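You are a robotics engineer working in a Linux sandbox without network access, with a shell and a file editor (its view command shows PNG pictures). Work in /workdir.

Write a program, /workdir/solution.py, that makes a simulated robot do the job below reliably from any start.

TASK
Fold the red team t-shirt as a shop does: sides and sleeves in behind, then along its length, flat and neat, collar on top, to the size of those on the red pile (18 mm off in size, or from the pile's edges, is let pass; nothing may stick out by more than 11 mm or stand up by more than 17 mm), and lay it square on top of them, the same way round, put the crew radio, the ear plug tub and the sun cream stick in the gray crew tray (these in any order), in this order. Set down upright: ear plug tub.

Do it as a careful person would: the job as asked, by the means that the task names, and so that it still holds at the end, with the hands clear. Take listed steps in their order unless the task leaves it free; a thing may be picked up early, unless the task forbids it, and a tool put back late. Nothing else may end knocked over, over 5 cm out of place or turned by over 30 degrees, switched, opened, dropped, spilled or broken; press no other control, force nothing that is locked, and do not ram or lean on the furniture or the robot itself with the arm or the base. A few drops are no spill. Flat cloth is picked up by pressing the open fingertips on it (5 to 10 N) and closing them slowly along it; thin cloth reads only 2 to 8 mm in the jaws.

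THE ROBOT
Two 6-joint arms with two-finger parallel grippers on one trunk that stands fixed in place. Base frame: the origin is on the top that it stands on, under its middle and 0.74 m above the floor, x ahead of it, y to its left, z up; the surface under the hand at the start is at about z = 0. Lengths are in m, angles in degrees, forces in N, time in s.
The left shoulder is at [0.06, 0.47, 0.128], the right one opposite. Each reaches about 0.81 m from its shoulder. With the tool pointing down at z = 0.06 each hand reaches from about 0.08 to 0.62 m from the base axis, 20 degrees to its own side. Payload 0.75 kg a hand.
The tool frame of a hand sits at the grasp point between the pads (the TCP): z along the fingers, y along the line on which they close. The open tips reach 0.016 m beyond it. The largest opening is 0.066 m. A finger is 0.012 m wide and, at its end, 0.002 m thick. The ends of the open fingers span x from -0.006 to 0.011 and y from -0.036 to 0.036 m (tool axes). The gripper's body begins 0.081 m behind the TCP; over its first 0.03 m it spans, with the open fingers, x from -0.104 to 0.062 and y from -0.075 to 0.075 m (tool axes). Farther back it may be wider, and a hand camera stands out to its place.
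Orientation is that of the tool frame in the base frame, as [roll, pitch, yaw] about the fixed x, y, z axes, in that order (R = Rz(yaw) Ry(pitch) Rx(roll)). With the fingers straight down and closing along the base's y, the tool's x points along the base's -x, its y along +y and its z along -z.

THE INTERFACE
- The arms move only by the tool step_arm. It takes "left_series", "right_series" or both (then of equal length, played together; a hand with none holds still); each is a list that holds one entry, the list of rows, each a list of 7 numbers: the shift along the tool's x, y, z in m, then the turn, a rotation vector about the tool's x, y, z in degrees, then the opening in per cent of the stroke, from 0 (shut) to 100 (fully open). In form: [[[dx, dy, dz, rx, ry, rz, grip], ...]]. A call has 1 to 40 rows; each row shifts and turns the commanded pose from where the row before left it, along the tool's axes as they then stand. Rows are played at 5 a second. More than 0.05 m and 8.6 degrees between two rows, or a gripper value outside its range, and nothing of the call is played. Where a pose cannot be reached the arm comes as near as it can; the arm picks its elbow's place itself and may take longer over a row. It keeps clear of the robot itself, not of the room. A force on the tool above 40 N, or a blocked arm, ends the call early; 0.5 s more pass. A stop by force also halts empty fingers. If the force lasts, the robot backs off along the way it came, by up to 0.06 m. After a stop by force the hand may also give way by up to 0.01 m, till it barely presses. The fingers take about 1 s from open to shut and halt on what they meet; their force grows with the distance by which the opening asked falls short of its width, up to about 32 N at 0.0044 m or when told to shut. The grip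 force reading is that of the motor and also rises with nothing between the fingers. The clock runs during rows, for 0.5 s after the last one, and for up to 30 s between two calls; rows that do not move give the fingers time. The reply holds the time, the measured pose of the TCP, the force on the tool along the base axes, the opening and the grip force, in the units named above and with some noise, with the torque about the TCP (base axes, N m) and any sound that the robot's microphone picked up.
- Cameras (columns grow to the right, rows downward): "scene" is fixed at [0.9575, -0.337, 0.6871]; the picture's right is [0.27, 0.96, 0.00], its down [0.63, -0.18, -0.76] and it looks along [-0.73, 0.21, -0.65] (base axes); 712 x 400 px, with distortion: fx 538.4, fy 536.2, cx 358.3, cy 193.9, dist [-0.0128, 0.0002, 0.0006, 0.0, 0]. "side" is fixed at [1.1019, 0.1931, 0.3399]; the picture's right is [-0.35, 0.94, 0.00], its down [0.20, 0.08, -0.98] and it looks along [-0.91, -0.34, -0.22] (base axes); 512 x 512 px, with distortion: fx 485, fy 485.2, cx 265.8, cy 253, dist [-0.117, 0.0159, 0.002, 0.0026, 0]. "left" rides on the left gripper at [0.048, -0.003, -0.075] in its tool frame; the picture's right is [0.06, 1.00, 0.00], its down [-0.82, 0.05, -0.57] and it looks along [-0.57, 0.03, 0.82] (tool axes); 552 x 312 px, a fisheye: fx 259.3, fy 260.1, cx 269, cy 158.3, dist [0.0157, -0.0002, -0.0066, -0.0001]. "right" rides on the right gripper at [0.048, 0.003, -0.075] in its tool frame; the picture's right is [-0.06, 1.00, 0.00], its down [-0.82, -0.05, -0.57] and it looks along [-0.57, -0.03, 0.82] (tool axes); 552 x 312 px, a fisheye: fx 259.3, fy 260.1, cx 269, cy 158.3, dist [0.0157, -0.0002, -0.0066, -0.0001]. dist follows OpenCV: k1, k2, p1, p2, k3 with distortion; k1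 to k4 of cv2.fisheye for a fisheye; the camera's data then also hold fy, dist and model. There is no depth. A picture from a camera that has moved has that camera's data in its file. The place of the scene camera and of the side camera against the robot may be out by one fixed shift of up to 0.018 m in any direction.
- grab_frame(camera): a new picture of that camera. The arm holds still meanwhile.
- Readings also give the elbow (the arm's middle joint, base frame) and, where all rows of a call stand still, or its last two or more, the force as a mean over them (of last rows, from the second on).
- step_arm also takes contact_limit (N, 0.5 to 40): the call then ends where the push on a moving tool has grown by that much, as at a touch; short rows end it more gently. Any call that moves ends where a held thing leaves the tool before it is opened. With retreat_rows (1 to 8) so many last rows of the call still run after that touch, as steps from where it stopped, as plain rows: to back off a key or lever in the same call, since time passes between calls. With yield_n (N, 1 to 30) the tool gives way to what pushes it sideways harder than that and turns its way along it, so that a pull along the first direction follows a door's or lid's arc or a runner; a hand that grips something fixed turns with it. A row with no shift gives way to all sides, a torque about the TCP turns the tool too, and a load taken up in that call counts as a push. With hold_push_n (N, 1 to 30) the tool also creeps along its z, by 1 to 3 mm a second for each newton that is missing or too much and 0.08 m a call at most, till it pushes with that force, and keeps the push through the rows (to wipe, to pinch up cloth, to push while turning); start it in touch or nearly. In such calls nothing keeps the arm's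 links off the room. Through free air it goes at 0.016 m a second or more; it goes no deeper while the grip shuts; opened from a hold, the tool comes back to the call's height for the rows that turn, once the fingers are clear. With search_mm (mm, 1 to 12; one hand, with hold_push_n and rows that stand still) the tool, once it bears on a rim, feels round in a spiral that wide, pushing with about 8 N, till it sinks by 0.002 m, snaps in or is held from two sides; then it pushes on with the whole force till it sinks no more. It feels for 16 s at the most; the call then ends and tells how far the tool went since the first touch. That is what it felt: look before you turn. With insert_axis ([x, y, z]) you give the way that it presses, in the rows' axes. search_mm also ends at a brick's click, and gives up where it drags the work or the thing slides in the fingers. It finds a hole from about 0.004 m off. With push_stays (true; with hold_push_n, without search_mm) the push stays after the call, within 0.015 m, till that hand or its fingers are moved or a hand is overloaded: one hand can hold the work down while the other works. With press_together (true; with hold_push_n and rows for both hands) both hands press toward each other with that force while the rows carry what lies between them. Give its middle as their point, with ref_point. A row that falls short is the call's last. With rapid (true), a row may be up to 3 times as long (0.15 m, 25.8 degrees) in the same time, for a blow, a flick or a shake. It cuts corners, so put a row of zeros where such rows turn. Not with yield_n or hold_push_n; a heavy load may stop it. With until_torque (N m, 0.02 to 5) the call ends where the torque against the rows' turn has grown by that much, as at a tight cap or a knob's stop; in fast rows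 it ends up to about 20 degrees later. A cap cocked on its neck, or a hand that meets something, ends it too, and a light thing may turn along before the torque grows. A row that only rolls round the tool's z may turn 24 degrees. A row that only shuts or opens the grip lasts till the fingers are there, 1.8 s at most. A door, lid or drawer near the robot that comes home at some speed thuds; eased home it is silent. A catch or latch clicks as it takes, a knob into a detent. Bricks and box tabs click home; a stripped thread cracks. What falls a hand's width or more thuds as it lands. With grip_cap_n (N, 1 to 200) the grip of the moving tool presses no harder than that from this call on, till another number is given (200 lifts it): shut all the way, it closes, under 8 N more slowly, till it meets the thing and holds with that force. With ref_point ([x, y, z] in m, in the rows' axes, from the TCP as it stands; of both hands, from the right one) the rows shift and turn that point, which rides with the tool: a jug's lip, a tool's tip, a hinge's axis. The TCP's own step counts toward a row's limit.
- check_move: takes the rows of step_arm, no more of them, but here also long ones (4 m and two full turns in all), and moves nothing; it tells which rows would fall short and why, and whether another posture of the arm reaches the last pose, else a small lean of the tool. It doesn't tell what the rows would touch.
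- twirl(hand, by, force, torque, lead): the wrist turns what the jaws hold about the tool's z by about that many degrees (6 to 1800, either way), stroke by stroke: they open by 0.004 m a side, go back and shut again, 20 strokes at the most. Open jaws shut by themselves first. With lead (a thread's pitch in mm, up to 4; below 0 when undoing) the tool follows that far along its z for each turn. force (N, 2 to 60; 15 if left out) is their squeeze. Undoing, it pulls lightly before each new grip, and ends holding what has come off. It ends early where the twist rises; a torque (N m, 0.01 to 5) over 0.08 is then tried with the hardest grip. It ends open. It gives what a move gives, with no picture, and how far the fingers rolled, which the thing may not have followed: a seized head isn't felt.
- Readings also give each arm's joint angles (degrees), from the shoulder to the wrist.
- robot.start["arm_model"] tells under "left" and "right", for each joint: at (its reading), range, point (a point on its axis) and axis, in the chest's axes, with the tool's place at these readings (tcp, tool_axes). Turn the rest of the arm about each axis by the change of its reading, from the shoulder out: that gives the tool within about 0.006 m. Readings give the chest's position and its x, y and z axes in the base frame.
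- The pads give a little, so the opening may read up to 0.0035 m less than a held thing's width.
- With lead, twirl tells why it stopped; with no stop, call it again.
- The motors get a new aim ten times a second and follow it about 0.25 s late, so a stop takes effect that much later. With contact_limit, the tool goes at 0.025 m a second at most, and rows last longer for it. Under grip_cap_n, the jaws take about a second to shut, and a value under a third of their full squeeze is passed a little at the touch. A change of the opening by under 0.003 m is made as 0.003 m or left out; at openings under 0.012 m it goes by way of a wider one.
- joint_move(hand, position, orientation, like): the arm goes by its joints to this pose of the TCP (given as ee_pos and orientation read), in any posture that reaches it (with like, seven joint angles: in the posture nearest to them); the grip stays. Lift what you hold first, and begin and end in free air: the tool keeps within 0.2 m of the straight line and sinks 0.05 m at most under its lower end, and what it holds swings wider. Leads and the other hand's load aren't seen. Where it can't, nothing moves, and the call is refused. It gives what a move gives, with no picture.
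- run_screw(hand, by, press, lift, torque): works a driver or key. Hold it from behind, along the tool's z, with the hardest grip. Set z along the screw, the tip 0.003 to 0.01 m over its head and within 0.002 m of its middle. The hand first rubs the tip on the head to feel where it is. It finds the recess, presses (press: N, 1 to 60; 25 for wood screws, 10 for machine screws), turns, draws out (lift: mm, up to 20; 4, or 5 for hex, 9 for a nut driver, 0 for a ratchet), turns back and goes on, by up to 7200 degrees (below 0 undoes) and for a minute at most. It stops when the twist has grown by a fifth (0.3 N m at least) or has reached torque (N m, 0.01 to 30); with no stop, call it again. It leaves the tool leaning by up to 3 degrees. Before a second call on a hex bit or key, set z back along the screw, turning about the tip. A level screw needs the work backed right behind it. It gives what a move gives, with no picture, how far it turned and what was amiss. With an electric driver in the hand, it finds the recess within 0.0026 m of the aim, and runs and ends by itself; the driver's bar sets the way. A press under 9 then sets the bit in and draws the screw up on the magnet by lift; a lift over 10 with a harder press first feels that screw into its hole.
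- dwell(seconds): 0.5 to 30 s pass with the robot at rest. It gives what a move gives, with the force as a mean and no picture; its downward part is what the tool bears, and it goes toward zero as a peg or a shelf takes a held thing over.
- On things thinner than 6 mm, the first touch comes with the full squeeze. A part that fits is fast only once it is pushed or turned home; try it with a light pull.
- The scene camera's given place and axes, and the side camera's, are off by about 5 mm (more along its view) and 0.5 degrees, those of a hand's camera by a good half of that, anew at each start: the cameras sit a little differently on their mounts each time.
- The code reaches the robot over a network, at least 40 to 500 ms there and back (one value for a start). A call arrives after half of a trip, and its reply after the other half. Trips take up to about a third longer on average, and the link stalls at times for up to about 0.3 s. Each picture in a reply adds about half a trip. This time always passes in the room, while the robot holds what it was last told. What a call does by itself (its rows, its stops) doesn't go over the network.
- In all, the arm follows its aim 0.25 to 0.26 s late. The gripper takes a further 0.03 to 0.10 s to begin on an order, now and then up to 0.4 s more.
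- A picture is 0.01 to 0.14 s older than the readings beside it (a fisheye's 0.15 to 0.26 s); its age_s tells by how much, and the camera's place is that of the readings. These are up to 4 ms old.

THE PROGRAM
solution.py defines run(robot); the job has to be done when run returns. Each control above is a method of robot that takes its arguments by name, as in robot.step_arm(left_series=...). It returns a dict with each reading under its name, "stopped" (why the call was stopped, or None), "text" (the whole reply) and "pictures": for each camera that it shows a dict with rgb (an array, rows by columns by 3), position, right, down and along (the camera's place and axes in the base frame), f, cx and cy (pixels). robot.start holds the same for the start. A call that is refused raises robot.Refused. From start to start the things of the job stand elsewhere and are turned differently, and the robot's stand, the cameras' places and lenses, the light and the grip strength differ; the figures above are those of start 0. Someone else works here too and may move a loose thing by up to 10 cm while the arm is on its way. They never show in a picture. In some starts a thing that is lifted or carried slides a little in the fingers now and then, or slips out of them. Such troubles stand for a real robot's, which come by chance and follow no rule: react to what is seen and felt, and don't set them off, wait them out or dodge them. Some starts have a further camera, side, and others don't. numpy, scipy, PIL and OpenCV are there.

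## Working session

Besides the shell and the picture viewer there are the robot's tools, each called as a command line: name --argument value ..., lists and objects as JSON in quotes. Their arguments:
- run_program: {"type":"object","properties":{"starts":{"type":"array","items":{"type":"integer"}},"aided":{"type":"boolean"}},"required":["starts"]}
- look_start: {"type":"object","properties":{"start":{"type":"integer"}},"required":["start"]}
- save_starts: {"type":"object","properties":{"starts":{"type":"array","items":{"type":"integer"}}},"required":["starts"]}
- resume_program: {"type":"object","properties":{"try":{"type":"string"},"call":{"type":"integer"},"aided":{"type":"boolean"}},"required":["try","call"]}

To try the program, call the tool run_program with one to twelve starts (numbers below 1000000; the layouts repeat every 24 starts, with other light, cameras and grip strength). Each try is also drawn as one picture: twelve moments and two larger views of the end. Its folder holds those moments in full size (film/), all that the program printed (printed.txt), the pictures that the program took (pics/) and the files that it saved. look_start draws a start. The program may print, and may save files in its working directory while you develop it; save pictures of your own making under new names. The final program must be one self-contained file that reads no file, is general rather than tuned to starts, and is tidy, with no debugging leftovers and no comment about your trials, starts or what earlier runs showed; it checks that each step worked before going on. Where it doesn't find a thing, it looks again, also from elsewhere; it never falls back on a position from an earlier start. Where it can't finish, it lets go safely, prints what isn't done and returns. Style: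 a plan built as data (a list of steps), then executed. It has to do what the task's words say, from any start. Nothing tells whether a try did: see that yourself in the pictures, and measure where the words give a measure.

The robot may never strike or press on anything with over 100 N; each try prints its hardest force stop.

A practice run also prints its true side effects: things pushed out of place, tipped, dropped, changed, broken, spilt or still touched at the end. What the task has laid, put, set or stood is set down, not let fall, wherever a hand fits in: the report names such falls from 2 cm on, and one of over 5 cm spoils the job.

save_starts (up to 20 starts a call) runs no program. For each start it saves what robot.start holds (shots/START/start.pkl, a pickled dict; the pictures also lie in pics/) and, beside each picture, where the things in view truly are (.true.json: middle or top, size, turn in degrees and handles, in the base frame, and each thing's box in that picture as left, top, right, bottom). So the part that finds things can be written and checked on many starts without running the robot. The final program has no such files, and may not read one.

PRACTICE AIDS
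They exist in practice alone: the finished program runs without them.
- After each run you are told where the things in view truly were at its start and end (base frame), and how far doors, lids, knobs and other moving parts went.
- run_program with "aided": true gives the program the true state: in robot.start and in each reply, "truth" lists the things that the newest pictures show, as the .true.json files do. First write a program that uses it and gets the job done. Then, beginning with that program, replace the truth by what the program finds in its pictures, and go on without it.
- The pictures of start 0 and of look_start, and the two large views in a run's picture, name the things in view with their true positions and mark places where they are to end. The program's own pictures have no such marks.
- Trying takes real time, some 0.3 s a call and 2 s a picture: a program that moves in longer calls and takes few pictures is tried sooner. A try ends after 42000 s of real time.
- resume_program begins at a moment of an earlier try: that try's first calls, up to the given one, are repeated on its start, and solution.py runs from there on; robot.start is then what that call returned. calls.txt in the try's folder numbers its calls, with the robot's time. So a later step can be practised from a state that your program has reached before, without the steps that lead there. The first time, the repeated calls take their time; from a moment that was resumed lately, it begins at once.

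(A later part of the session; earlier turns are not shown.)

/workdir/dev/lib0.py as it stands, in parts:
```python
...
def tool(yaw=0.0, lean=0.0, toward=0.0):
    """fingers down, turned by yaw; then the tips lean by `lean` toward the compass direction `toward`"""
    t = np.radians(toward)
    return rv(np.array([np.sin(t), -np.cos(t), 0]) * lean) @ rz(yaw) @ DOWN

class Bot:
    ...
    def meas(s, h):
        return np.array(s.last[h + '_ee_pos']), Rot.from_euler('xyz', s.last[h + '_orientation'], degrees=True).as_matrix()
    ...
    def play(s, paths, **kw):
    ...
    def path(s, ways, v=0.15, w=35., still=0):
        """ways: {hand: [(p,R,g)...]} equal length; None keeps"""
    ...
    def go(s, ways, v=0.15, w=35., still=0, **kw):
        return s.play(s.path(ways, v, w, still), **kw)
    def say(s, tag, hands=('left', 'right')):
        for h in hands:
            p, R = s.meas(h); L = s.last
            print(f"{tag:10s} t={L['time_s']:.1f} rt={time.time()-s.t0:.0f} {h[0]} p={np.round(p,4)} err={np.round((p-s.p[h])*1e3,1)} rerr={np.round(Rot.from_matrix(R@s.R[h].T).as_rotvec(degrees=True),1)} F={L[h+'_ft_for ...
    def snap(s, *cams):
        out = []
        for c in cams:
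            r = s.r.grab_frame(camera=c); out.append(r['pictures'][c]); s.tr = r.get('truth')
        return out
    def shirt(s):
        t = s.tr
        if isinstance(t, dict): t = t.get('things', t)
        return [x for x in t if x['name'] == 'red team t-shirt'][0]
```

run_program --starts '[19]' --aided true

```text
start 19: the program ran to its end; ended at 27 s after 23 calls; force stops 0; side effects: none; picture: runs/004_start19/film.png
truly, at the start (base frame, m): red team t-shirt middle [0.371, 0.05, 0.002], its own corners (two of the hem, then the upper outer ends) [[0.631, -0.132, 0.002], [0.631, 0.232, 0.003], [0.244, 0.324, 0.003], [0.244, -0.224, 0.003]], the middle of its top edge [0.147, 0.05, 0.002], 100% lying open; crew radio middle [0.562, -0.198, 0.015], turned 100.0 degrees; gray crew tray top [0.385, -0.35, 0.004], turned 90.0 degrees; ear plug tub middle [0.589, -0.319, 0.023], turned 123.0 degrees; sun cream stick middle [0.559, -0.413, 0.035], turned 108.0 degrees; folded team t-shirt middle [0.381, 0.474, 0.031], turned 97.0 degrees; folded team t-shirt middle [0.38, 0.466, 0.01], turned 94.0 degrees; gray crew tray middle [0.385, -0.35, 0.015], turned 90.0 degrees
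truly, at the end (base frame, m): red team t-shirt middle [0.396, 0.067, 0.012], its own corners (two of the hem, then the upper outer ends) [[0.648, -0.026, 0.002], [0.451, 0.177, 0.002], [0.408, 0.262, 0.002], [0.283, -0.176, 0.002]], the middle of its top edge [0.187, 0.099, 0.002], 70% lying open; crew radio middle [0.562, -0.198, 0.015], turned 100.0 degrees; gray crew tray top [0.385, -0.35, 0.004], turned 90.0 degrees; ear plug tub middle [0.589, -0.319, 0.023], turned 123.0 degrees; sun cream stick middle [0.559, -0.413, 0.035], turned 108.0 degrees; gray crew tray middle [0.385, -0.35, 0.015], turned 90.0 degrees; folded team t-shirt middle [0.381, 0.474, 0.031], turned 97.0 degrees; folded team t-shirt middle [0.38, 0.466, 0.01], turned 94.0 degrees
]
right_ft_force: [-0.6, -0.1, -0.3]
right_mean force: [-0.21, 0.01, -0.04]
right_wrist_torque: [0.0, -0.01, -0.02]
right_width: 0.066
right_grip_force: 0.1
right_joint angles: [24.0, -8.8, 0.0, 95.4, 0.0, 94.2, 23.9]
right_elbow: [0.0721, -0.465, 0.4341]
left joints allow a turn about the tool's z of: [210.0, -130.0]
chest position: [-0.0, -0.0001, 0.1279]
chest axes: [[1.0, 0.0, 0.0002], [0.0, 1.0, 0.0001], [-0.0002, -0.0001, 1.0]]
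closed     t=20.5 rt=115 l p=[0.454  0.158  0.0199] err=[  4.   -2.  -10.1] rerr=[-0.2 -1.2 -0.2] F=[-0.1, 0.6, 9.5] w=0.0063 g=8.3
time_s: 20.5
left_ee_pos: [0.454, 0.158, 0.0199]
left_orientation: [-179.8, 1.2, 179.8]
left_ft_force: [-0.1, 0.6, 9.5]
left_mean force: [0.64, -1.09, 9.45]
left_wrist_torque: [-0.08, 0.04, -0.01]
left_width: 0.0063
left_grip_force: 8.3
left_joint angles: [38.6, 35.6, 0.0, 77.4, -0.6, 65.9, 38.6]
left_elbow: [0.2339, 0.3309, 0.3369]
right_ee_pos: [0.3429, -0.344, 0.2516]
right_orientation: [-179.7, -0.7, -180.0]
right_ft_force: [0.6, 0.7, -0.5]
right_mean force: [-0.06, -0.08, -0.14]
right_wrist_torque: [0.0, 0.02, -0.01]
right_width: 0.066
right_grip_force: 0.1
right_joint angles: [24.0, -8.8, 0.0, 95.4, 0.0, 94.2, 23.9]
right_elbow: [0.0721, -0.465, 0.4341]
left joints allow a turn about the tool's z of: [210.0, -130.0]
chest position: [-0.0, -0.0001, 0.1279]
chest axes: [[1.0, 0.0, 0.0001], [0.0, 1.0, 0.0], [-0.0001, 0.0, 1.0]]
lift       t=22.3 rt=131 l p=[0.4467 0.1635 0.0456] err=[ -3.3   3.5 -34.4] rerr=[ 1.5  1.2 -0.2] F=[0.6, -0.7, -4.6] w=0.0045 g=33.2
lift       t=24.5 rt=147 l p=[0.4507 0.1327 0.1582] err=[  0.7   2.7 -21.8] rerr=[ 0.6 -0.1 -0.2] F=[-7.5, 6.5, -3.3] w=0.0045 g=33.0
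{'name': 'red team t-shirt', 'centre': [0.395, 0.068, 0.036], 'corners': [[0.419, 0.262, 0.002], [0.184, 0.161, 0.002], [0.293, -0.183, 0.003], [0.647, -0.026, 0.002]], 'top_z': 0.158, 'own_corners': [[0.647, -0.026, 0.002], [0.45, 0.177, 0.003], [0.407, 0.263, 0.001], [0.283, -0.176, 0.003]], 'lies_open': 0.69, 'neck': [0.187, 0.099, 0.002]}
open       t=27.3 rt=163 l p=[0.4507 0.1326 0.1583] err=[  0.7   2.6 -21.7] rerr=[ 0.6 -0.1 -0.2] F=[-6.2, 5.6, -2.9] w=0.066 g=0.0
{'name': 'red team t-shirt', 'centre': [0.396, 0.067, 0.012], 'corners': [[0.42, 0.26, 0.003], [0.185, 0.158, 0.002], [0.293, -0.183, 0.003], [0.648, -0.026, 0.002]], 'top_z': 0.09, 'own_corners': [[0.648, -0.026, 0.002], [0.451, 0.177, 0.002], [0.408, 0.262, 0.002], [0.283, -0.176, 0.002]], 'lies_open': 0.7, 'neck': [0.187, 0.099, 0.002]}
```

```bash
cd /workdir; ls runs/004_start19 runs/004_start19/pics runs/004_start19/film; grep -v "^right_\|^chest\|^left_" runs/004_start19/printed.txt | cut -c1-400; cat runs/004_start19/calls.txt | cut -c1-200
```

```text
runs/004_start19:
calls.txt
film
film.png
pics
printed.txt
solution.py

runs/004_start19/film:
00_0s.png
01_6s.png
02_6s.png
03_7s.png
04_21s.png
05_21s.png
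06_21s.png
07_23s.png
08_25s.png
09_27s.png
10_27s.png
11_27s.png

runs/004_start19/pics:
000_left.json
000_left.png
000_right.json
000_right.png
000_scene.json
000_scene.png
000_side.json
000_side.png
005_left.json
005_left.png
006_scene.json
006_scene.png
009_left.json
009_left.png
010_side.json
010_side.png
013_left.json
013_left.png
014_side.json
014_side.png
015_scene.json
015_scene.png
017_left.json
017_left.png
018_side.json
018_side.png
019_scene.json
019_scene.png
021_left.json
021_left.png
022_side.json
022_side.png
023_scene.json
023_scene.png
025_scene.json
025_scene.png
<class 'list'> [{'name': 'red team t-shirt', 'centre': [0.371, 0.05, 0.002], 'corners': [[0.631, 0.232, 0.003], [0.244, 0.324, 0.003], [0.244, -0.224, 0.003], [0.631, -0.132, 0.002]], 'top_z': 0.007, 'own_corners': [[0.631, -0.132, 0.002], [0.631, 0.232, 0.003], [0.244, 0.324, 0.003], [0.244, -0.224, 0.003]], 'lies_open': 1.0, 'neck': [0.147, 0.05, 0.002]}, {'name': 'crew radio', 'centre': [0.562,
start      t=0.0 rt=0 l p=[0.3958 0.4695 0.245 ] err=[0. 0. 0.] rerr=[0. 0. 0.] F=[-0.1, -0.1, -0.2] w=0.066 g=0.1
start      t=0.0 rt=0 r p=[ 0.3427 -0.344   0.2513] err=[0. 0. 0.] rerr=[0. 0. 0.] F=[0.7, 0.7, -0.4] w=0.066 g=0.0
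zero       t=1.2 rt=1 l p=[0.3958 0.4695 0.245 ] err=[0. 0. 0.] rerr=[0. 0. 0.] F=[1.5, -0.4, 2.1] w=0.066 g=0.0
zero       t=2.4 rt=1 l p=[0.3958 0.4695 0.2449] err=[ 0.   0.  -0.1] rerr=[0. 0. 0.] F=[0.6, -0.4, 1.5] w=0.066 g=0.0
time_s: 2.4
left joints allow a turn about the tool's z of: [170.0, -170.0]
['stopped', 'text', 'time_s', 'left_ee_pos', 'left_orientation', 'left_ft_force', 'left_mean force', 'left_wrist_torque', 'left_width', 'left_grip_force', 'left_joint angles', 'left_elbow', 'right_ee_pos', 'right_orientation', 'right_ft_force', 'right_mean force', 'right_wrist_torque', 'right_width', 'right_grip_force', 'right_joint angles', 'right_elbow', "left joints allow a turn about the tool'
above      t=6.4 rt=4 l p=[0.4515 0.1608 0.0522] err=[1.5 0.8 2.2] rerr=[ 0.4 -0.3 -0.2] F=[0.9, -2.1, 2.4] w=0.066 g=0.1
near       t=7.8 rt=6 l p=[0.4519 0.1603 0.0339] err=[1.9 0.3 3.9] rerr=[ 0.3 -0.3 -0.2] F=[1.3, -1.9, 2.5] w=0.066 g=0.0
push       t=10.2 rt=19 l p=[0.4538 0.1587 0.0201] err=[ 3.8 -1.3 -9.9] rerr=[-0.1 -0.9 -0.3] F=[1.2, -2.1, 12.6] w=0.0658 g=0.0
time_s: 10.2
left joints allow a turn about the tool's z of: [210.0, -130.0]
closed     t=20.5 rt=115 l p=[0.454  0.158  0.0199] err=[  4.   -2.  -10.1] rerr=[-0.2 -1.2 -0.2] F=[-0.1, 0.6, 9.5] w=0.0063 g=8.3
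time_s: 20.5
left joints allow a turn about the tool's z of: [210.0, -130.0]
lift       t=22.3 rt=131 l p=[0.4467 0.1635 0.0456] err=[ -3.3   3.5 -34.4] rerr=[ 1.5  1.2 -0.2] F=[0.6, -0.7, -4.6] w=0.0045 g=33.2
lift       t=24.5 rt=147 l p=[0.4507 0.1327 0.1582] err=[  0.7   2.7 -21.8] rerr=[ 0.6 -0.1 -0.2] F=[-7.5, 6.5, -3.3] w=0.0045 g=33.0
{'name': 'red team t-shirt', 'centre': [0.395, 0.068, 0.036], 'corners': [[0.419, 0.262, 0.002], [0.184, 0.161, 0.002], [0.293, -0.183, 0.003], [0.647, -0.026, 0.002]], 'top_z': 0.158, 'own_corners': [[0.647, -0.026, 0.002], [0.45, 0.177, 0.003], [0.407, 0.263, 0.001], [0.283, -0.176, 0.003]], 'lies_open': 0.69, 'neck': [0.187, 0.099, 0.002]}
open       t=27.3 rt=163 l p=[0.4507 0.1326 0.1583] err=[  0.7   2.6 -21.7] rerr=[ 0.6 -0.1 -0.2] F=[-6.2, 5.6, -2.9] w=0.066 g=0.0
{'name': 'red team t-shirt', 'centre': [0.396, 0.067, 0.012], 'corners': [[0.42, 0.26, 0.003], [0.185, 0.158, 0.002], [0.293, -0.183, 0.003], [0.648, -0.026, 0.002]], 'top_z': 0.09, 'own_corners': [[0.648, -0.026, 0.002], [0.451, 0.177, 0.002], [0.408, 0.262, 0.002], [0.283, -0.176, 0.002]], 'lies_open': 0.7, 'neck': [0.187, 0.099, 0.002]}
1 1.2 s step_arm
2 2.4 s step_arm
3 6.4 s step_arm
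4 6.5 s grab_frame
5 6.6 s grab_frame
6 7.8 s step_arm
7 10.2 s step_arm
8 10.3 s grab_frame
9 10.5 s grab_frame
10 20.5 s step_arm
11 20.6 s grab_frame
12 20.7 s grab_frame
13 20.9 s grab_frame
14 22.3 s step_arm
15 22.4 s grab_frame
16 22.5 s grab_frame
17 22.6 s grab_frame
18 24.5 s step_arm
19 24.6 s grab_frame
20 24.7 s grab_frame
21 24.8 s grab_frame
22 27.3 s step_arm
23 27.4 s grab_frame
```

View /workdir/runs/004_start19/film.png

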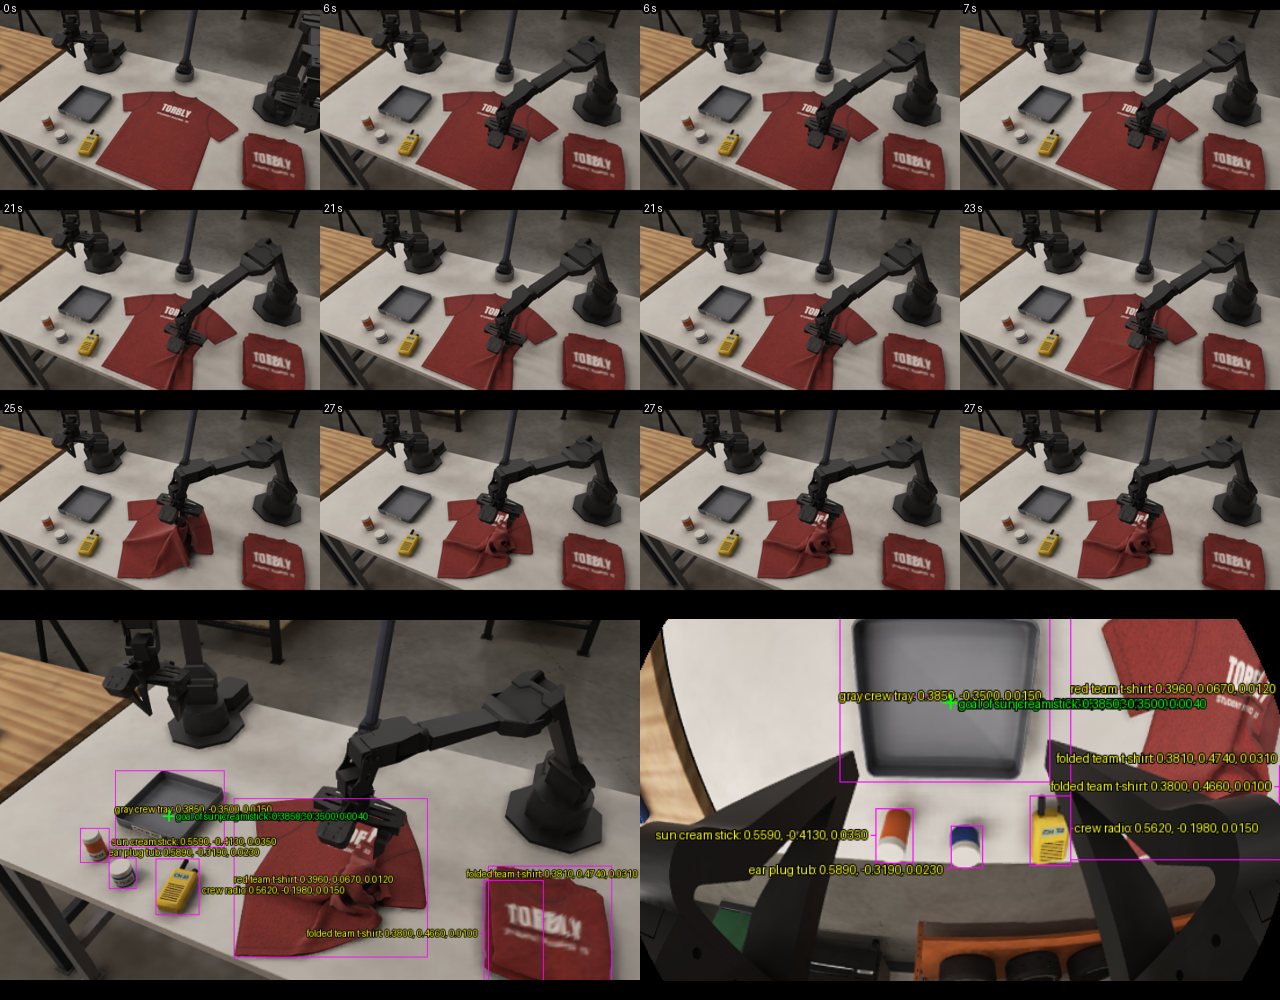

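```bash
cd /workdir; cat > dev/mont.py <<'EOF'
import sys, cv2, numpy as np, glob, os
# usage: mont.py run out cols height ids...
run,out,cols,H=sys.argv[1],sys.argv[2],int(sys.argv[3]),int(sys.argv[4])
d=glob.glob(f'runs/{run}*')[0]
fs=[]
for a in sys.argv[5:]:
    fs+=sorted(glob.glob(f'{d}/pics/{a}*.png')) or sorted(glob.glob(f'{d}/{a}*.png')) or sorted(glob.glob(f'{d}/**/{a}*.png',recursive=True))
ims=[]
for f in fs:
    im=cv2.imread(f); im=cv2.resize(im,(int(im.shape[1]*H/im.shape[0]),H),interpolation=cv2.INTER_AREA if H<im.shape[0] else cv2.INTER_CUBIC)
    cv2.putText(im,os.path.basename(f)[:-4],(4,16),0,0.55,(0,255,255),1); ims.append(im)
rows=[np.hstack(ims[i:i+cols]) for i in range(0,len(ims),cols)]
W=max(r.shape[1] for r in rows)
cv2.imwrite(f'view/{out}.png',np.vstack([np.pad(r,((0,0),(0,W-r.shape[1]),(0,0))) for r in rows]))
EOF
python3 dev/mont.py 004 m 3 340 009 010 006 013 014 015 017 018 019 021 022 023
```

```text
(no output)
```

View /workdir/view/m.png

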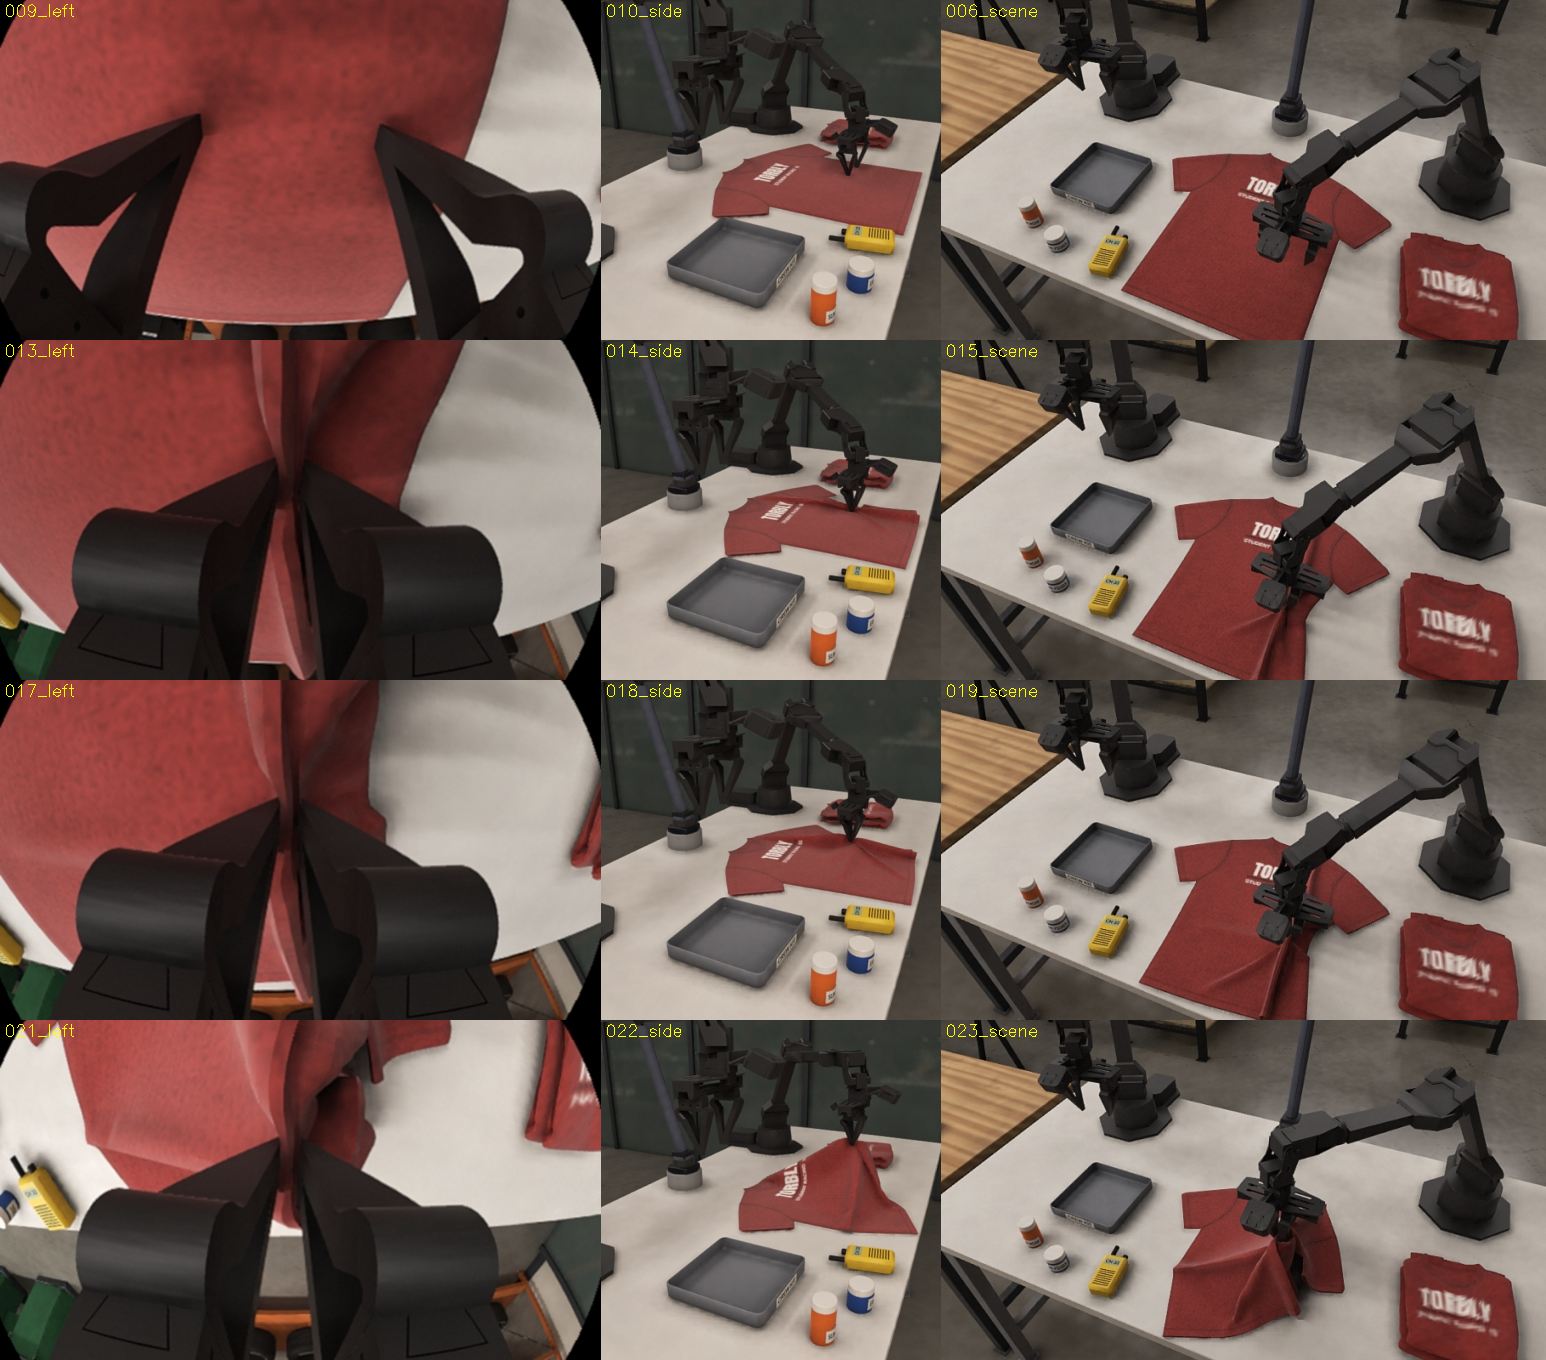

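```bash
cd /workdir; which gcc cc g++ clang tcc; python3 -c "import numba" ; python3 -c "import matplotlib"; python3 -c "import mujoco"; cat > dev/e2.py <<'EOF'
TIP = 0.016
def tcp(tip, R): return np.asarray(tip, float) - TIP * R[:, 2]
def tip_cmd(b, h): return b.p[h] + TIP * b.R[h][:, 2]
def tip_meas(b, h):
    p, R = b.meas(h); return p + TIP * R[:, 2]

def pinch(b, pts, Rs, opening, depth=0.011):
    H = list(pts)
    b.go({h: [(tcp(pts[h] + [0, 0, 0.10], Rs[h]), Rs[h], opening), (tcp(pts[h] + [0, 0, 0.03], Rs[h]),)] for h in H}, v=0.2, still=2); b.say('above', H)
    off = {h: (tip_cmd(b, h) - tip_meas(b, h)) for h in H}
    b.go({h: [(tcp(pts[h] + off[h] + [0, 0, 0.016], Rs[h]),)] for h in H}, v=0.05, still=2); b.say('near', H)
    off = {h: (tip_cmd(b, h) - tip_meas(b, h)) for h in H}
    b.snap(*H)
    b.go({h: [(tcp(pts[h] + off[h] + [0, 0, 0.003 - depth], Rs[h]),)] for h in H}, v=0.05); b.say('press', H)
    b.play({h: [(b.p[h] + [0, 0, 0.0002 * (-1) ** i], b.R[h], g) for i, g in enumerate(list(np.linspace(opening, 0, 7)[1:]) + [0, 0])] for h in H}); b.say('closed', H)
    return {h: pts[h] + off[h] * [1, 1, 0] for h in H}

def side_fold(b, s, xh, yc, yend, opening, lean, pull=0.004):
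    """s=-1: right side"""
    hh, sh = ('right', 'left') if s < 0 else ('left', 'right')
    y0 = yc + s * 0.1075
    pts = {hh: np.array([xh - 0.03, y0, 0.]), sh: np.array([xh - 0.445, y0, 0.])}
    Rs = {hh: tool(0, lean, 0), sh: tool(0, 0, 0)}
    c = pinch(b, pts, Rs, opening)
    b.snap('scene', 'side', 'left', 'right')
    L = pts[hh][0] - pts[sh][0] + pull
    drag = (yend - y0) * s
    def pose(ih, zh, isn, zs):
        a = c[hh] + [0, -s * ih, zh]; q = c[sh] + [0, -s * isn, zs]
        dx = np.sqrt(L * L - (ih - isn) ** 2 - (zh - zs) ** 2) - (L - pull)
        a = a + [dx * 0.7, 0, 0]; q = q - [dx * 0.3, 0, 0]
        return a, q
    Hh, Hs = 0.115, 0.205
    ih, isn = Hh - 0.02 - drag, Hs - 0.02 - drag
    ways = {hh: [], sh: []}
    for f in (0.15, 0.4, 0.7, 1.0):
        a, q = pose(ih * f ** 1.7, 0.01 + Hh * f, isn * f ** 1.7, 0.01 + Hs * f)
        R = tool(0, lean + 12 * f, 0)
        ways[hh].append((tcp(a, R), R)); ways[sh].append((tcp(q, Rs[sh]),))
    b.go(ways, v=0.15); b.say('up')
    b.snap('scene', 'side', 'left', 'right')
    ways = {hh: [], sh: []}
    a, q = pose(ih * 0.5 - drag * 0.5, Hh * 0.53, isn * 0.5 - drag * 0.5, Hs * 0.53)
    R = tool(0, lean + 6, 0)
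    b.go({hh: [(tcp(a, R), R)], sh: [(tcp(q, Rs[sh]),)]}, v=0.15); b.say('mid')
    b.snap('scene', 'side')
    a, q = pose(-drag, 0.012, -drag, 0.012)
    b.go({hh: [(tcp(a, Rs[hh]), Rs[hh])], sh: [(tcp(q, Rs[sh]),)]}, v=0.12); b.say('down')
    b.snap('scene', 'side', 'left', 'right')
    b.go({h: [(b.p[h] + [0, s * 0.012, 0.004], None, 60), (b.p[h] + [0, s * 0.025, 0.02], None, 70), (b.p[h] + [0, s * 0.025, 0.10],)] for h in (hh, sh)}, v=0.06); b.say('let go')
    b.snap('left', 'right')
    park(b)
    b.snap('scene', 'side'); print(b.shirt())

def park(b):
    b.go({'left': [([0.25, 0.33, 0.25], tool())], 'right': [([0.25, -0.33, 0.25], tool())]}, v=0.25, w=42)

def run(robot):
    b = Bot(robot); b.tr = robot.start['truth']
    sh = b.shirt(); xh = sh['own_corners'][0][0]; yc = sh['centre'][1]
    opening = 60 if xh > 0.6 else 40
    side_fold(b, -1, xh, yc, -0.1075, opening, 35 if xh > 0.6 else 22)
    sh = b.shirt(); c = sh['own_corners'][1]
    side_fold(b, 1, c[0], c[1] - 0.182, c[1] - 0.182 + 0.1075, opening, 30 if xh > 0.6 else 15)
EOF
cat dev/lib0.py dev/e2.py > solution.py
```

```text
which: no gcc in (/usr/local/sbin:/usr/local/bin:/usr/sbin:/usr/bin:/sbin:/bin)
which: no cc in (/usr/local/sbin:/usr/local/bin:/usr/sbin:/usr/bin:/sbin:/bin)
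which: no g++ in (/usr/local/sbin:/usr/local/bin:/usr/sbin:/usr/bin:/sbin:/bin)
which: no clang in (/usr/local/sbin:/usr/local/bin:/usr/sbin:/usr/bin:/sbin:/bin)
which: no tcc in (/usr/local/sbin:/usr/local/bin:/usr/sbin:/usr/bin:/sbin:/bin)
Traceback (most recent call last):
  File "<string>", line 1, in <module>
    import numba
ModuleNotFoundError: No module named 'numba'
Traceback (most recent call last):
  File "<string>", line 1, in <module>
    import matplotlib
ModuleNotFoundError: No module named 'matplotlib'
```

run_program --starts '[15,6]' --aided true

```text
start 15: the program ran to its end; ended at 67 s after 58 calls; force stops 1, the hardest at 40 N; side effects: none; picture: runs/005_start15/film.png
truly, at the start (base frame, m): red team t-shirt middle [0.371, 0.05, 0.002], its own corners (two of the hem, then the upper outer ends) [[0.631, -0.132, 0.002], [0.631, 0.232, 0.003], [0.244, 0.324, 0.003], [0.244, -0.224, 0.003]], the middle of its top edge [0.147, 0.05, 0.002], 100% lying open; crew radio middle [0.566, -0.198, 0.015], turned 71.0 degrees; gray crew tray top [0.385, -0.35, 0.004], turned 90.0 degrees; ear plug tub middle [0.586, -0.372, 0.023], turned 115.0 degrees; sun cream stick middle [0.516, -0.395, 0.035], turned 90.0 degrees; folded team t-shirt middle [0.414, 0.472, 0.031], turned 95.0 degrees; folded team t-shirt middle [0.414, 0.466, 0.01], turned 92.0 degrees; gray crew tray middle [0.385, -0.35, 0.015], turned 90.0 degrees
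truly, at the end (base frame, m): red team t-shirt middle [0.356, -0.016, 0.008], its own corners (two of the hem, then the upper outer ends) [[0.602, -0.078, 0.002], [0.606, 0.092, 0.001], [0.208, 0.033, 0.001], [0.214, -0.041, 0.001]], the middle of its top edge [0.151, 0.001, 0.012], 58% lying open; crew radio middle [0.566, -0.198, 0.015], turned 71.0 degrees; gray crew tray top [0.385, -0.35, 0.004], turned 90.0 degrees; ear plug tub middle [0.586, -0.372, 0.023], turned 115.0 degrees; sun cream stick middle [0.516, -0.395, 0.035], turned 90.0 degrees; gray crew tray middle [0.385, -0.35, 0.015], turned 90.0 degrees; folded team t-shirt middle [0.414, 0.472, 0.031], turned 95.0 degrees; folded team t-shirt middle [0.414, 0.466, 0.01], turned 92.0 degrees
[4.1, -3.6, 9.2] w=0.0395 g=0.3
above      t=34.8 rt=376 r p=[0.1676 0.0979 0.0209] err=[ -4.4  21.4 -25.1] rerr=[0.9 1.6 0.2] F=[-1.6, -2.1, 16.7] w=0.0393 g=2.2
near       t=37.4 rt=415 l p=[0.5745 0.0817 0.0206] err=[ -2.2  37.9 -33.6] rerr=[ 0.6 -0.3  0.3] F=[-8.4, 8.9, 0.6] w=0.0395 g=0.1
near       t=37.4 rt=415 r p=[0.1676 0.0768 0.0208] err=[ -9.2  21.9 -36.3] rerr=[0.4 2.  0.5] F=[0.1, 4.7, 7.9] w=0.0393 g=0.1
press      t=39.9 rt=459 l p=[0.5832 0.0738 0.0196] err=[  2.   35.4 -19.8] rerr=[-0.1 -1.6 -0.1] F=[-8.5, 8.5, 10.0] w=0.0397 g=0.7
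press      t=39.9 rt=459 r p=[0.1687 0.0785 0.0206] err=[-13.1  24.1 -23.7] rerr=[1.1 1.9 0.4] F=[-0.9, 5.5, 19.0] w=0.0391 g=1.7
closed     t=47.9 rt=582 l p=[0.5851 0.0748 0.0188] err=[  3.9  36.4 -20.4] rerr=[-0.1 -1.4 -0.1] F=[-8.2, 9.4, 8.6] w=0.007 g=4.0
closed     t=47.9 rt=582 r p=[0.1742 0.077  0.0204] err=[ -7.6  22.6 -23.7] rerr=[1.4 1.9 0.6] F=[-2.3, -9.2, 16.6] w=0.0036 g=22.2
up         t=52.0 rt=649 l p=[0.5725 0.0157 0.0711] err=[  5.1  72.3 -65.8] rerr=[0.2 3.  0.1] F=[-4.0, 4.8, 0.5] w=0.0034 g=21.8
up         t=52.0 rt=649 r p=[ 0.1832 -0.0486  0.1355] err=[ -3.3  82.  -95.5] rerr=[-1.1  2.6  0.1] F=[3.5, 8.6, -0.7] w=0.0034 g=22.0
mid        t=55.5 rt=699 l p=[0.5721 0.0454 0.0208] err=[ -6.8  54.5 -53.1] rerr=[-0.7  1.4 -1.6] F=[6.3, -10.2, 9.4] w=0.0034 g=22.3
mid        t=55.5 rt=699 r p=[0.1734 0.0373 0.0368] err=[ -8.8  75.4 -87.8] rerr=[-1.   2.4  0.3] F=[-1.6, -9.6, 0.8] w=0.0034 g=21.7
  stopped: stopped in row 6 (right hand): the force on the tool passed its limit at 40 N (the readings are from after the stop); the commanded pose is now the measured one
down       t=58.3 rt=751 l p=[0.5749 0.0581 0.0231] err=[0. 0. 0.] rerr=[0. 0. 0.] F=[-8.9, 8.8, 0.1] w=0.0034 g=22.5
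down       t=58.3 rt=751 r p=[0.1824 0.1236 0.0218] err=[0. 0. 0.] rerr=[0. 0. 0.] F=[4.0, 14.5, 3.8] w=0.0034 g=21.9
let go     t=61.4 rt=808 l p=[0.5736 0.0745 0.0204] err=[  -1.3   -8.6 -102.7] rerr=[0.9 0.8 0.1] F=[10.2, -10.8, -1.4] w=0.0424 g=0.0
let go     t=61.4 rt=808 r p=[0.1838 0.1312 0.0297] err=[  1.4 -17.4 -92.1] rerr=[0.1 0.1 0.1] F=[-1.4, -8.1, 0.0] w=0.0426 g=0.1
{'name': 'red team t-shirt', 'centre': [0.356, -0.016, 0.008], 'corners': [[0.6, 0.112, 0.008], [0.171, 0.088, 0.006], [0.17, -0.132, 0.007], [0.601, -0.138, 0.013]], 'top_z': 0.035, 'own_corners': [[0.602, -0.078, 0.002], [0.606, 0.092, 0.001], [0.208, 0.033, 0.001], [0.214, -0.041, 0.001]], 'lies_open': 0.58, 'neck': [0.151, 0.001, 0.012]}

start 6: the program ran to its end; ended at 83 s after 58 calls; force stops 0; side effects: none; picture: runs/005_start6/film.png
truly, at the start (base frame, m): red team t-shirt middle [0.321, 0.05, 0.002], its own corners (two of the hem, then the upper outer ends) [[0.581, -0.132, 0.002], [0.581, 0.232, 0.003], [0.194, 0.324, 0.003], [0.194, -0.224, 0.003]], the middle of its top edge [0.097, 0.05, 0.002], 100% lying open; crew radio middle [0.505, -0.224, 0.015], turned 74.0 degrees; gray crew tray top [0.335, -0.35, 0.004], turned 90.0 degrees; ear plug tub middle [0.508, -0.324, 0.023], turned 78.0 degrees; sun cream stick middle [0.516, -0.421, 0.035], turned 109.0 degrees; folded team t-shirt middle [0.322, 0.493, 0.031], turned 117.0 degrees; folded team t-shirt middle [0.325, 0.491, 0.01], turned 115.0 degrees; gray crew tray middle [0.335, -0.35, 0.015], turned 90.0 degrees
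truly, at the end (base frame, m): red team t-shirt middle [0.317, 0.031, 0.007], its own corners (two of the hem, then the upper outer ends) [[0.571, 0.035, 0.002], [0.462, 0.157, 0.004], [0.212, 0.236, 0.002], [0.223, -0.136, 0.001]], the middle of its top edge [0.108, -0.026, 0.002], 67% lying open; crew radio middle [0.505, -0.224, 0.015], turned 74.0 degrees; gray crew tray top [0.335, -0.35, 0.004], turned 90.0 degrees; ear plug tub middle [0.508, -0.324, 0.023], turned 78.0 degrees; sun cream stick middle [0.516, -0.421, 0.035], turned 109.0 degrees; gray crew tray middle [0.335, -0.35, 0.015], turned 90.0 degrees; folded team t-shirt middle [0.322, 0.493, 0.031], turned 117.0 degrees; folded team t-shirt middle [0.325, 0.491, 0.01], turned 115.0 degrees
 0.001]], 'lies_open': 0.81, 'neck': [0.091, -0.026, 0.002]}
above      t=47.3 rt=621 l p=[0.5277 0.12   0.0325] err=[ -3.2  17.5 -13. ] rerr=[0.5 0.4 0.4] F=[-2.3, 2.1, 1.1] w=0.0267 g=0.0
above      t=47.3 rt=621 r p=[0.1208 0.1124 0.0694] err=[ 0.8  9.9 23.4] rerr=[-0.6  3.4  0. ] F=[-0.8, -4.5, 0.0] w=0.0261 g=0.0
near       t=49.5 rt=632 l p=[0.5316 0.1023 0.0328] err=[ -2.5  17.5 -11.6] rerr=[0.4 0.1 0. ] F=[-10.3, 8.4, -0.6] w=0.0267 g=0.1
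near       t=49.5 rt=632 r p=[0.1183 0.1008 0.0167] err=[-1.8  8.   8.1] rerr=[-2.1  3.7 -0.3] F=[2.0, 19.9, -0.8] w=0.0261 g=0.0
press      t=52.7 rt=677 l p=[0.534  0.0994 0.0196] err=[ 0.6 14.5  0.5] rerr=[-0.1 -0.9 -0.2] F=[3.3, -3.9, 12.2] w=0.0267 g=0.7
press      t=52.7 rt=677 r p=[0.1186 0.1024 0.0175] err=[-4.3  7.4 17.7] rerr=[-1.5  3.6  0. ] F=[-1.6, -10.1, -1.4] w=0.0261 g=0.0
closed     t=56.1 rt=730 l p=[0.5348 0.0991 0.0196] err=[ 1.4 14.2  0.7] rerr=[ 0.1 -1.2  0.2] F=[-3.1, 3.5, 7.6] w=0.0013 g=32.7
closed     t=56.1 rt=730 r p=[0.1189 0.1052 0.0192] err=[-4.  10.2 19.6] rerr=[-0.8  3.5  0.1] F=[1.0, 4.2, 1.3] w=0.0 g=25.5
up         t=62.5 rt=843 l p=[0.5194 0.0244 0.1102] err=[  0.2  34.5 -29.1] rerr=[ 0.4  1.9 -0. ] F=[-4.7, 6.1, -0.4] w=0.0013 g=33.1
up         t=62.5 rt=843 r p=[ 0.137  -0.053   0.2316] err=[ 9.4 37.   0.6] rerr=[-0.8  3.7  0. ] F=[1.9, 9.6, 3.3] w=0.0 g=25.5
mid        t=67.7 rt=916 l p=[0.5289 0.0745 0.0312] err=[ -2.1  37.1 -44.7] rerr=[1.8 2.8 0.4] F=[13.6, -14.6, -1.9] w=0.0013 g=33.0
mid        t=67.7 rt=916 r p=[0.1269 0.0316 0.1317] err=[ 3.7 29.1  7.1] rerr=[-0.9  3.6  0. ] F=[-1.4, -10.4, -2.2] w=0.0 g=25.9
down       t=71.5 rt=970 l p=[0.5281 0.0983 0.0207] err=[-8.1 13.4 -6.8] rerr=[-1.6 -0.8 -1.4] F=[6.4, -11.3, 14.6] w=0.0013 g=33.0
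down       t=71.5 rt=970 r p=[0.1203 0.1179 0.0429] err=[-1.4 22.9 14.9] rerr=[-0.6  3.4  0. ] F=[-0.8, -7.1, -0.3] w=0.0 g=26.2
let go     t=76.5 rt=1046 l p=[0.5301 0.1072 0.0202] err=[  -6.1   -2.7 -107.3] rerr=[-1.3 -0.2 -1.2] F=[6.6, -9.8, 13.6] w=0.0188 g=0.1
let go     t=76.5 rt=1046 r p=[0.1202 0.1182 0.0425] err=[ -1.5  -1.8 -85.5] rerr=[-0.6  3.4  0. ] F=[-0.2, -4.0, 1.0] w=0.0201 g=0.1
{'name': 'red team t-shirt', 'centre': [0.317, 0.031, 0.007], 'corners': [[0.507, 0.185, 0.011], [0.119, 0.12, 0.006], [0.141, -0.128, 0.01], [0.587, -0.01, 0.013]], 'top_z': 0.039, 'own_corners': [[0.571, 0.035, 0.002], [0.462, 0.157, 0.004], [0.212, 0.236, 0.002], [0.223, -0.136, 0.001]], 'lies_open': 0.67, 'neck': [0.108, -0.026, 0.002]}
```

```bash
cd /workdir; cut -c1-170 runs/005_start15/printed.txt | head -24; echo; cut -c1-170 runs/005_start6/printed.txt | head -20; ls runs/005_start15/pics | grep png | tr '\n' ' '
```

```text
above      t=3.8 rt=3 r p=[ 0.5909 -0.0607  0.1117] err=[-0.9 -3.2 68.6] rerr=[-0.6  0.9  0. ] F=[-3.6, -4.5, 0.4] w=0.041 g=0.0
above      t=3.8 rt=3 l p=[ 0.1882 -0.056   0.1089] err=[ 2.2  1.5 62.9] rerr=[ 0.9 -0.4 -0.3] F=[-2.2, 11.8, -2.6] w=0.041 g=0.1
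near       t=6.8 rt=5 r p=[ 0.5918 -0.0567  0.0327] err=[-1.2 -2.5 72. ] rerr=[ 0.   0.4 -0.1] F=[2.7, 1.3, 1.8] w=0.041 g=0.0
near       t=6.8 rt=5 l p=[ 0.1874 -0.0579  0.0366] err=[ 3.7  1.4 67.5] rerr=[ 0.6 -0.5 -0.1] F=[0.8, -1.2, 3.6] w=0.041 g=0.0
press      t=9.7 rt=29 r p=[ 0.5944 -0.0545  0.0177] err=[ 1.3  0.5 84.6] rerr=[ 0.7 -1.2  0. ] F=[-2.8, -2.7, 10.7] w=0.0401 g=0.1
press      t=9.7 rt=29 l p=[ 0.1877 -0.0588  0.0176] err=[ 5.6  0.2 77.1] rerr=[-0.2 -1.   0.1] F=[0.7, -3.7, 15.6] w=0.0391 g=0.8
closed     t=12.9 rt=105 r p=[ 0.5912 -0.05    0.0174] err=[-1.9  5.  84.5] rerr=[ 0.7 -1.3  0.8] F=[-2.4, -1.8, 8.9] w=0.0036 g=22.3
closed     t=12.9 rt=105 l p=[ 0.1882 -0.0594  0.0169] err=[ 6.1 -0.4 76.6] rerr=[-0.5 -1.1  0.3] F=[-0.3, 2.8, 9.5] w=0.0032 g=21.9
up         t=16.9 rt=216 l p=[ 0.1848 -0.0172  0.1838] err=[ -2.1 -93.2 -47.2] rerr=[ 1.8 -0.6  0.5] F=[3.6, -13.8, 2.1] w=0.0032 g=22.3
up         t=16.9 rt=216 r p=[ 0.5877 -0.0469  0.133 ] err=[  8.2 -36.9  -2.9] rerr=[-0.2  8.1  0.1] F=[-4.1, -4.1, 0.4] w=0.0036 g=22.5
mid        t=20.5 rt=278 l p=[ 0.1844 -0.0972  0.0918] err=[  1.9 -80.7 -32.8] rerr=[ 0.9 -0.8  0.3] F=[0.0, 5.1, -0.9] w=0.0032 g=22.6
mid        t=20.5 rt=278 r p=[ 0.5896 -0.0974  0.0531] err=[ -1.3 -39.9 -19.9] rerr=[-1.3  9.  -0.1] F=[12.8, 13.0, -1.7] w=0.0036 g=22.1
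down       t=22.3 rt=306 l p=[ 0.184 -0.098  0.089] err=[ 3.1 11.  61. ] rerr=[ 0.9 -0.8  0.3] F=[0.0, 4.0, 1.2] w=0.0032 g=21.4
down       t=22.3 rt=306 r p=[ 0.5889 -0.1047  0.0452] err=[-7.   0.3 20.1] rerr=[-1.3  3.8 -0. ] F=[13.0, 11.9, -2.3] w=0.0036 g=21.6
let go     t=25.6 rt=348 l p=[ 0.1817 -0.0989  0.0897] err=[  0.8  35.1 -38.3] rerr=[ 0.8 -0.8  0.1] F=[0.1, 2.8, 0.8] w=0.0201 g=0.2
let go     t=25.6 rt=348 r p=[ 0.5896 -0.1115  0.0485] err=[ -6.3  18.5 -76.6] rerr=[-1.4  3.9 -0.2] F=[13.0, 11.8, -2.7] w=0.0196 g=0.0
{'name': 'red team t-shirt', 'centre': [0.36, -0.009, 0.005], 'corners': [[0.617, 0.151, 0.009], [0.228, 0.24, 0.002], [0.178, -0.157, 0.026], [0.62, -0.13, 0.004]], 'top
above      t=34.8 rt=376 l p=[0.5809 0.1093 0.0193] err=[  1.9  32.8 -24.6] rerr=[-0.1 -1.5 -0.4] F=[4.1, -3.6, 9.2] w=0.0395 g=0.3
above      t=34.8 rt=376 r p=[0.1676 0.0979 0.0209] err=[ -4.4  21.4 -25.1] rerr=[0.9 1.6 0.2] F=[-1.6, -2.1, 16.7] w=0.0393 g=2.2
near       t=37.4 rt=415 l p=[0.5745 0.0817 0.0206] err=[ -2.2  37.9 -33.6] rerr=[ 0.6 -0.3  0.3] F=[-8.4, 8.9, 0.6] w=0.0395 g=0.1
near       t=37.4 rt=415 r p=[0.1676 0.0768 0.0208] err=[ -9.2  21.9 -36.3] rerr=[0.4 2.  0.5] F=[0.1, 4.7, 7.9] w=0.0393 g=0.1
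press      t=39.9 rt=459 l p=[0.5832 0.0738 0.0196] err=[  2.   35.4 -19.8] rerr=[-0.1 -1.6 -0.1] F=[-8.5, 8.5, 10.0] w=0.0397 g=0.7
press      t=39.9 rt=459 r p=[0.1687 0.0785 0.0206] err=[-13.1  24.1 -23.7] rerr=[1.1 1.9 0.4] F=[-0.9, 5.5, 19.0] w=0.0391 g=1.7
closed     t=47.9 rt=582 l p=[0.5851 0.0748 0.0188] err=[  3.9  36.4 -20.4] rerr=[-0.1 -1.4 -0.1] F=[-8.2, 9.4, 8.6] w=0.007 g=4.0

above      t=4.5 rt=3 r p=[ 0.5441 -0.0612  0.1134] err=[-0.9 -3.7 68.6] rerr=[-0.5  0.5 -0.3] F=[-2.5, -3.1, 1.3] w=0.0254 g=0.0
above      t=4.5 rt=3 l p=[ 0.1377 -0.0541  0.1096] err=[ 1.7  3.4 63.6] rerr=[ 0.9 -0.6  0. ] F=[-1.2, 12.7, -2.2] w=0.0254 g=0.1
near       t=7.8 rt=7 r p=[ 0.5441 -0.0584  0.0245] err=[-1.9 -4.7 62.2] rerr=[-0.9  0.9 -0.3] F=[1.4, 1.9, -0.1] w=0.0254 g=0.1
near       t=7.8 rt=7 l p=[ 0.1382 -0.0593  0.036 ] err=[ 4.1  1.9 67.6] rerr=[ 0.5 -0.6  0.1] F=[1.1, -1.6, 3.1] w=0.0254 g=0.0
press      t=11.1 rt=22 r p=[ 0.5469 -0.0556  0.0191] err=[-0.3 -3.1 74.4] rerr=[-0.3  0.1 -0.3] F=[-2.8, -3.6, 4.3] w=0.0254 g=0.0
press      t=11.1 rt=22 l p=[ 0.1379 -0.0594  0.0157] err=[ 6.1  0.1 75.3] rerr=[-0.2 -0.7  0.1] F=[0.7, -3.9, 14.6] w=0.0257 g=0.3
closed     t=19.1 rt=256 r p=[ 0.5463 -0.053   0.019 ] err=[-0.9 -0.5 74.5] rerr=[-0.2 -0.2  0.3] F=[-4.4, -4.2, 4.7] w=0.003 g=33.2
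closed     t=19.1 rt=256 l p=[ 0.1381 -0.0601  0.0158] err=[ 6.3 -0.6 75.6] rerr=[-0.4 -0.9  0.2] F=[1.5, -0.3, 11.5] w=0.0036 g=12.5
up         t=24.0 rt=387 l p=[ 0.1363 -0.0496  0.1027] err=[  -0.2 -125.1 -128.3] rerr=[ 2.8 -0.5  0.2] F=[0.8, -1.4, -5.2] w=0.0036 g=12.1
up         t=24.0 rt=387 r p=[ 0.5455 -0.0536  0.1038] err=[ 12.3 -46.1 -34.5] rerr=[-0.8 11.2  0.3] F=[-2.7, -1.9, 0.6] w=0.003 g=33.1
mid        t=29.1 rt=456 l p=[ 0.1346 -0.1167  0.0427] err=[  2.5 -99.7 -81.9] rerr=[ 1.1 -0.8  0. ] F=[0.1, 3.9, 1.3] w=0.0036 g=11.9
mid        t=29.1 rt=456 r p=[ 0.5445 -0.0921  0.0381] err=[ -0.4 -37.1 -37. ] rerr=[-1.4 10.4  0.3] F=[13.6, 13.3, -0.6] w=0.003 g=32.8
down       t=32.1 rt=512 l p=[ 0.1342 -0.1171  0.041 ] err=[ 3.6 -7.6 13. ] rerr=[ 1.1 -0.8  0. ] F=[0.5, 2.6, 1.0] w=0.0036 g=11.9
down       t=32.1 rt=512 r p=[ 0.5434 -0.1003  0.0308] err=[-6.6  2.2  4. ] rerr=[-1.1  5.1  0. ] F=[13.0, 10.7, -2.2] w=0.003 g=33.0
let go     t=36.9 rt=589 l p=[ 0.1316 -0.1175  0.0408] err=[  1.   17.  -87.2] rerr=[ 1.  -0.7  0. ] F=[0.1, 2.6, 0.6] w=0.0195 g=0.0
let go     t=36.9 rt=589 r p=[ 0.5445 -0.1067  0.0329] err=[ -5.5  20.8 -93.9] rerr=[-1.4  5.5 -0.3] F=[13.8, 12.2, -1.8] w=0.0201 g=0.1
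{'name': 'red team t-shirt', 'centre': [0.312, 0.008, 0.005], 'corners': [[0.565, 0.177, 0.003], [0.174, 0.253, 0.002], [0.106, -0.125, 0.017], [0.573, -0.119, 0.003]], '
above      t=47.3 rt=621 l p=[0.5277 0.12   0.0325] err=[ -3.2  17.5 -13. ] rerr=[0.5 0.4 0.4] F=[-2.3, 2.1, 1.1] w=0.0267 g=0.0
above      t=47.3 rt=621 r p=[0.1208 0.1124 0.0694] err=[ 0.8  9.9 23.4] rerr=[-0.6  3.4  0. ] F=[-0.8, -4.5, 0.0] w=0.0261 g=0.0
near       t=49.5 rt=632 l p=[0.5316 0.1023 0.0328] err=[ -2.5  17.5 -11.6] rerr=[0.4 0.1 0. ] F=[-10.3, 8.4, -0.6] w=0.0267 g=0.1
000_left.png 000_right.png 000_scene.png 000_side.png 004_right.png 005_left.png 009_scene.png 010_side.png 011_left.png 012_right.png 014_scene.png 015_side.png 016_left.png 017_right.png 019_scene.png 020_side.png 022_scene.png 023_side.png 024_left.png 025_right.png 027_left.png 028_right.png 031_scene.png 032_side.png 036_left.png 037_right.png 041_scene.png 042_side.png 043_left.png 044_right.png 046_scene.png 047_side.png 048_left.png 049_right.png 051_scene.png 052_side.png 054_scene.png 055_side.png 056_left.png 057_right.png 059_left.png 060_right.png 063_scene.png 064_side.png 
```

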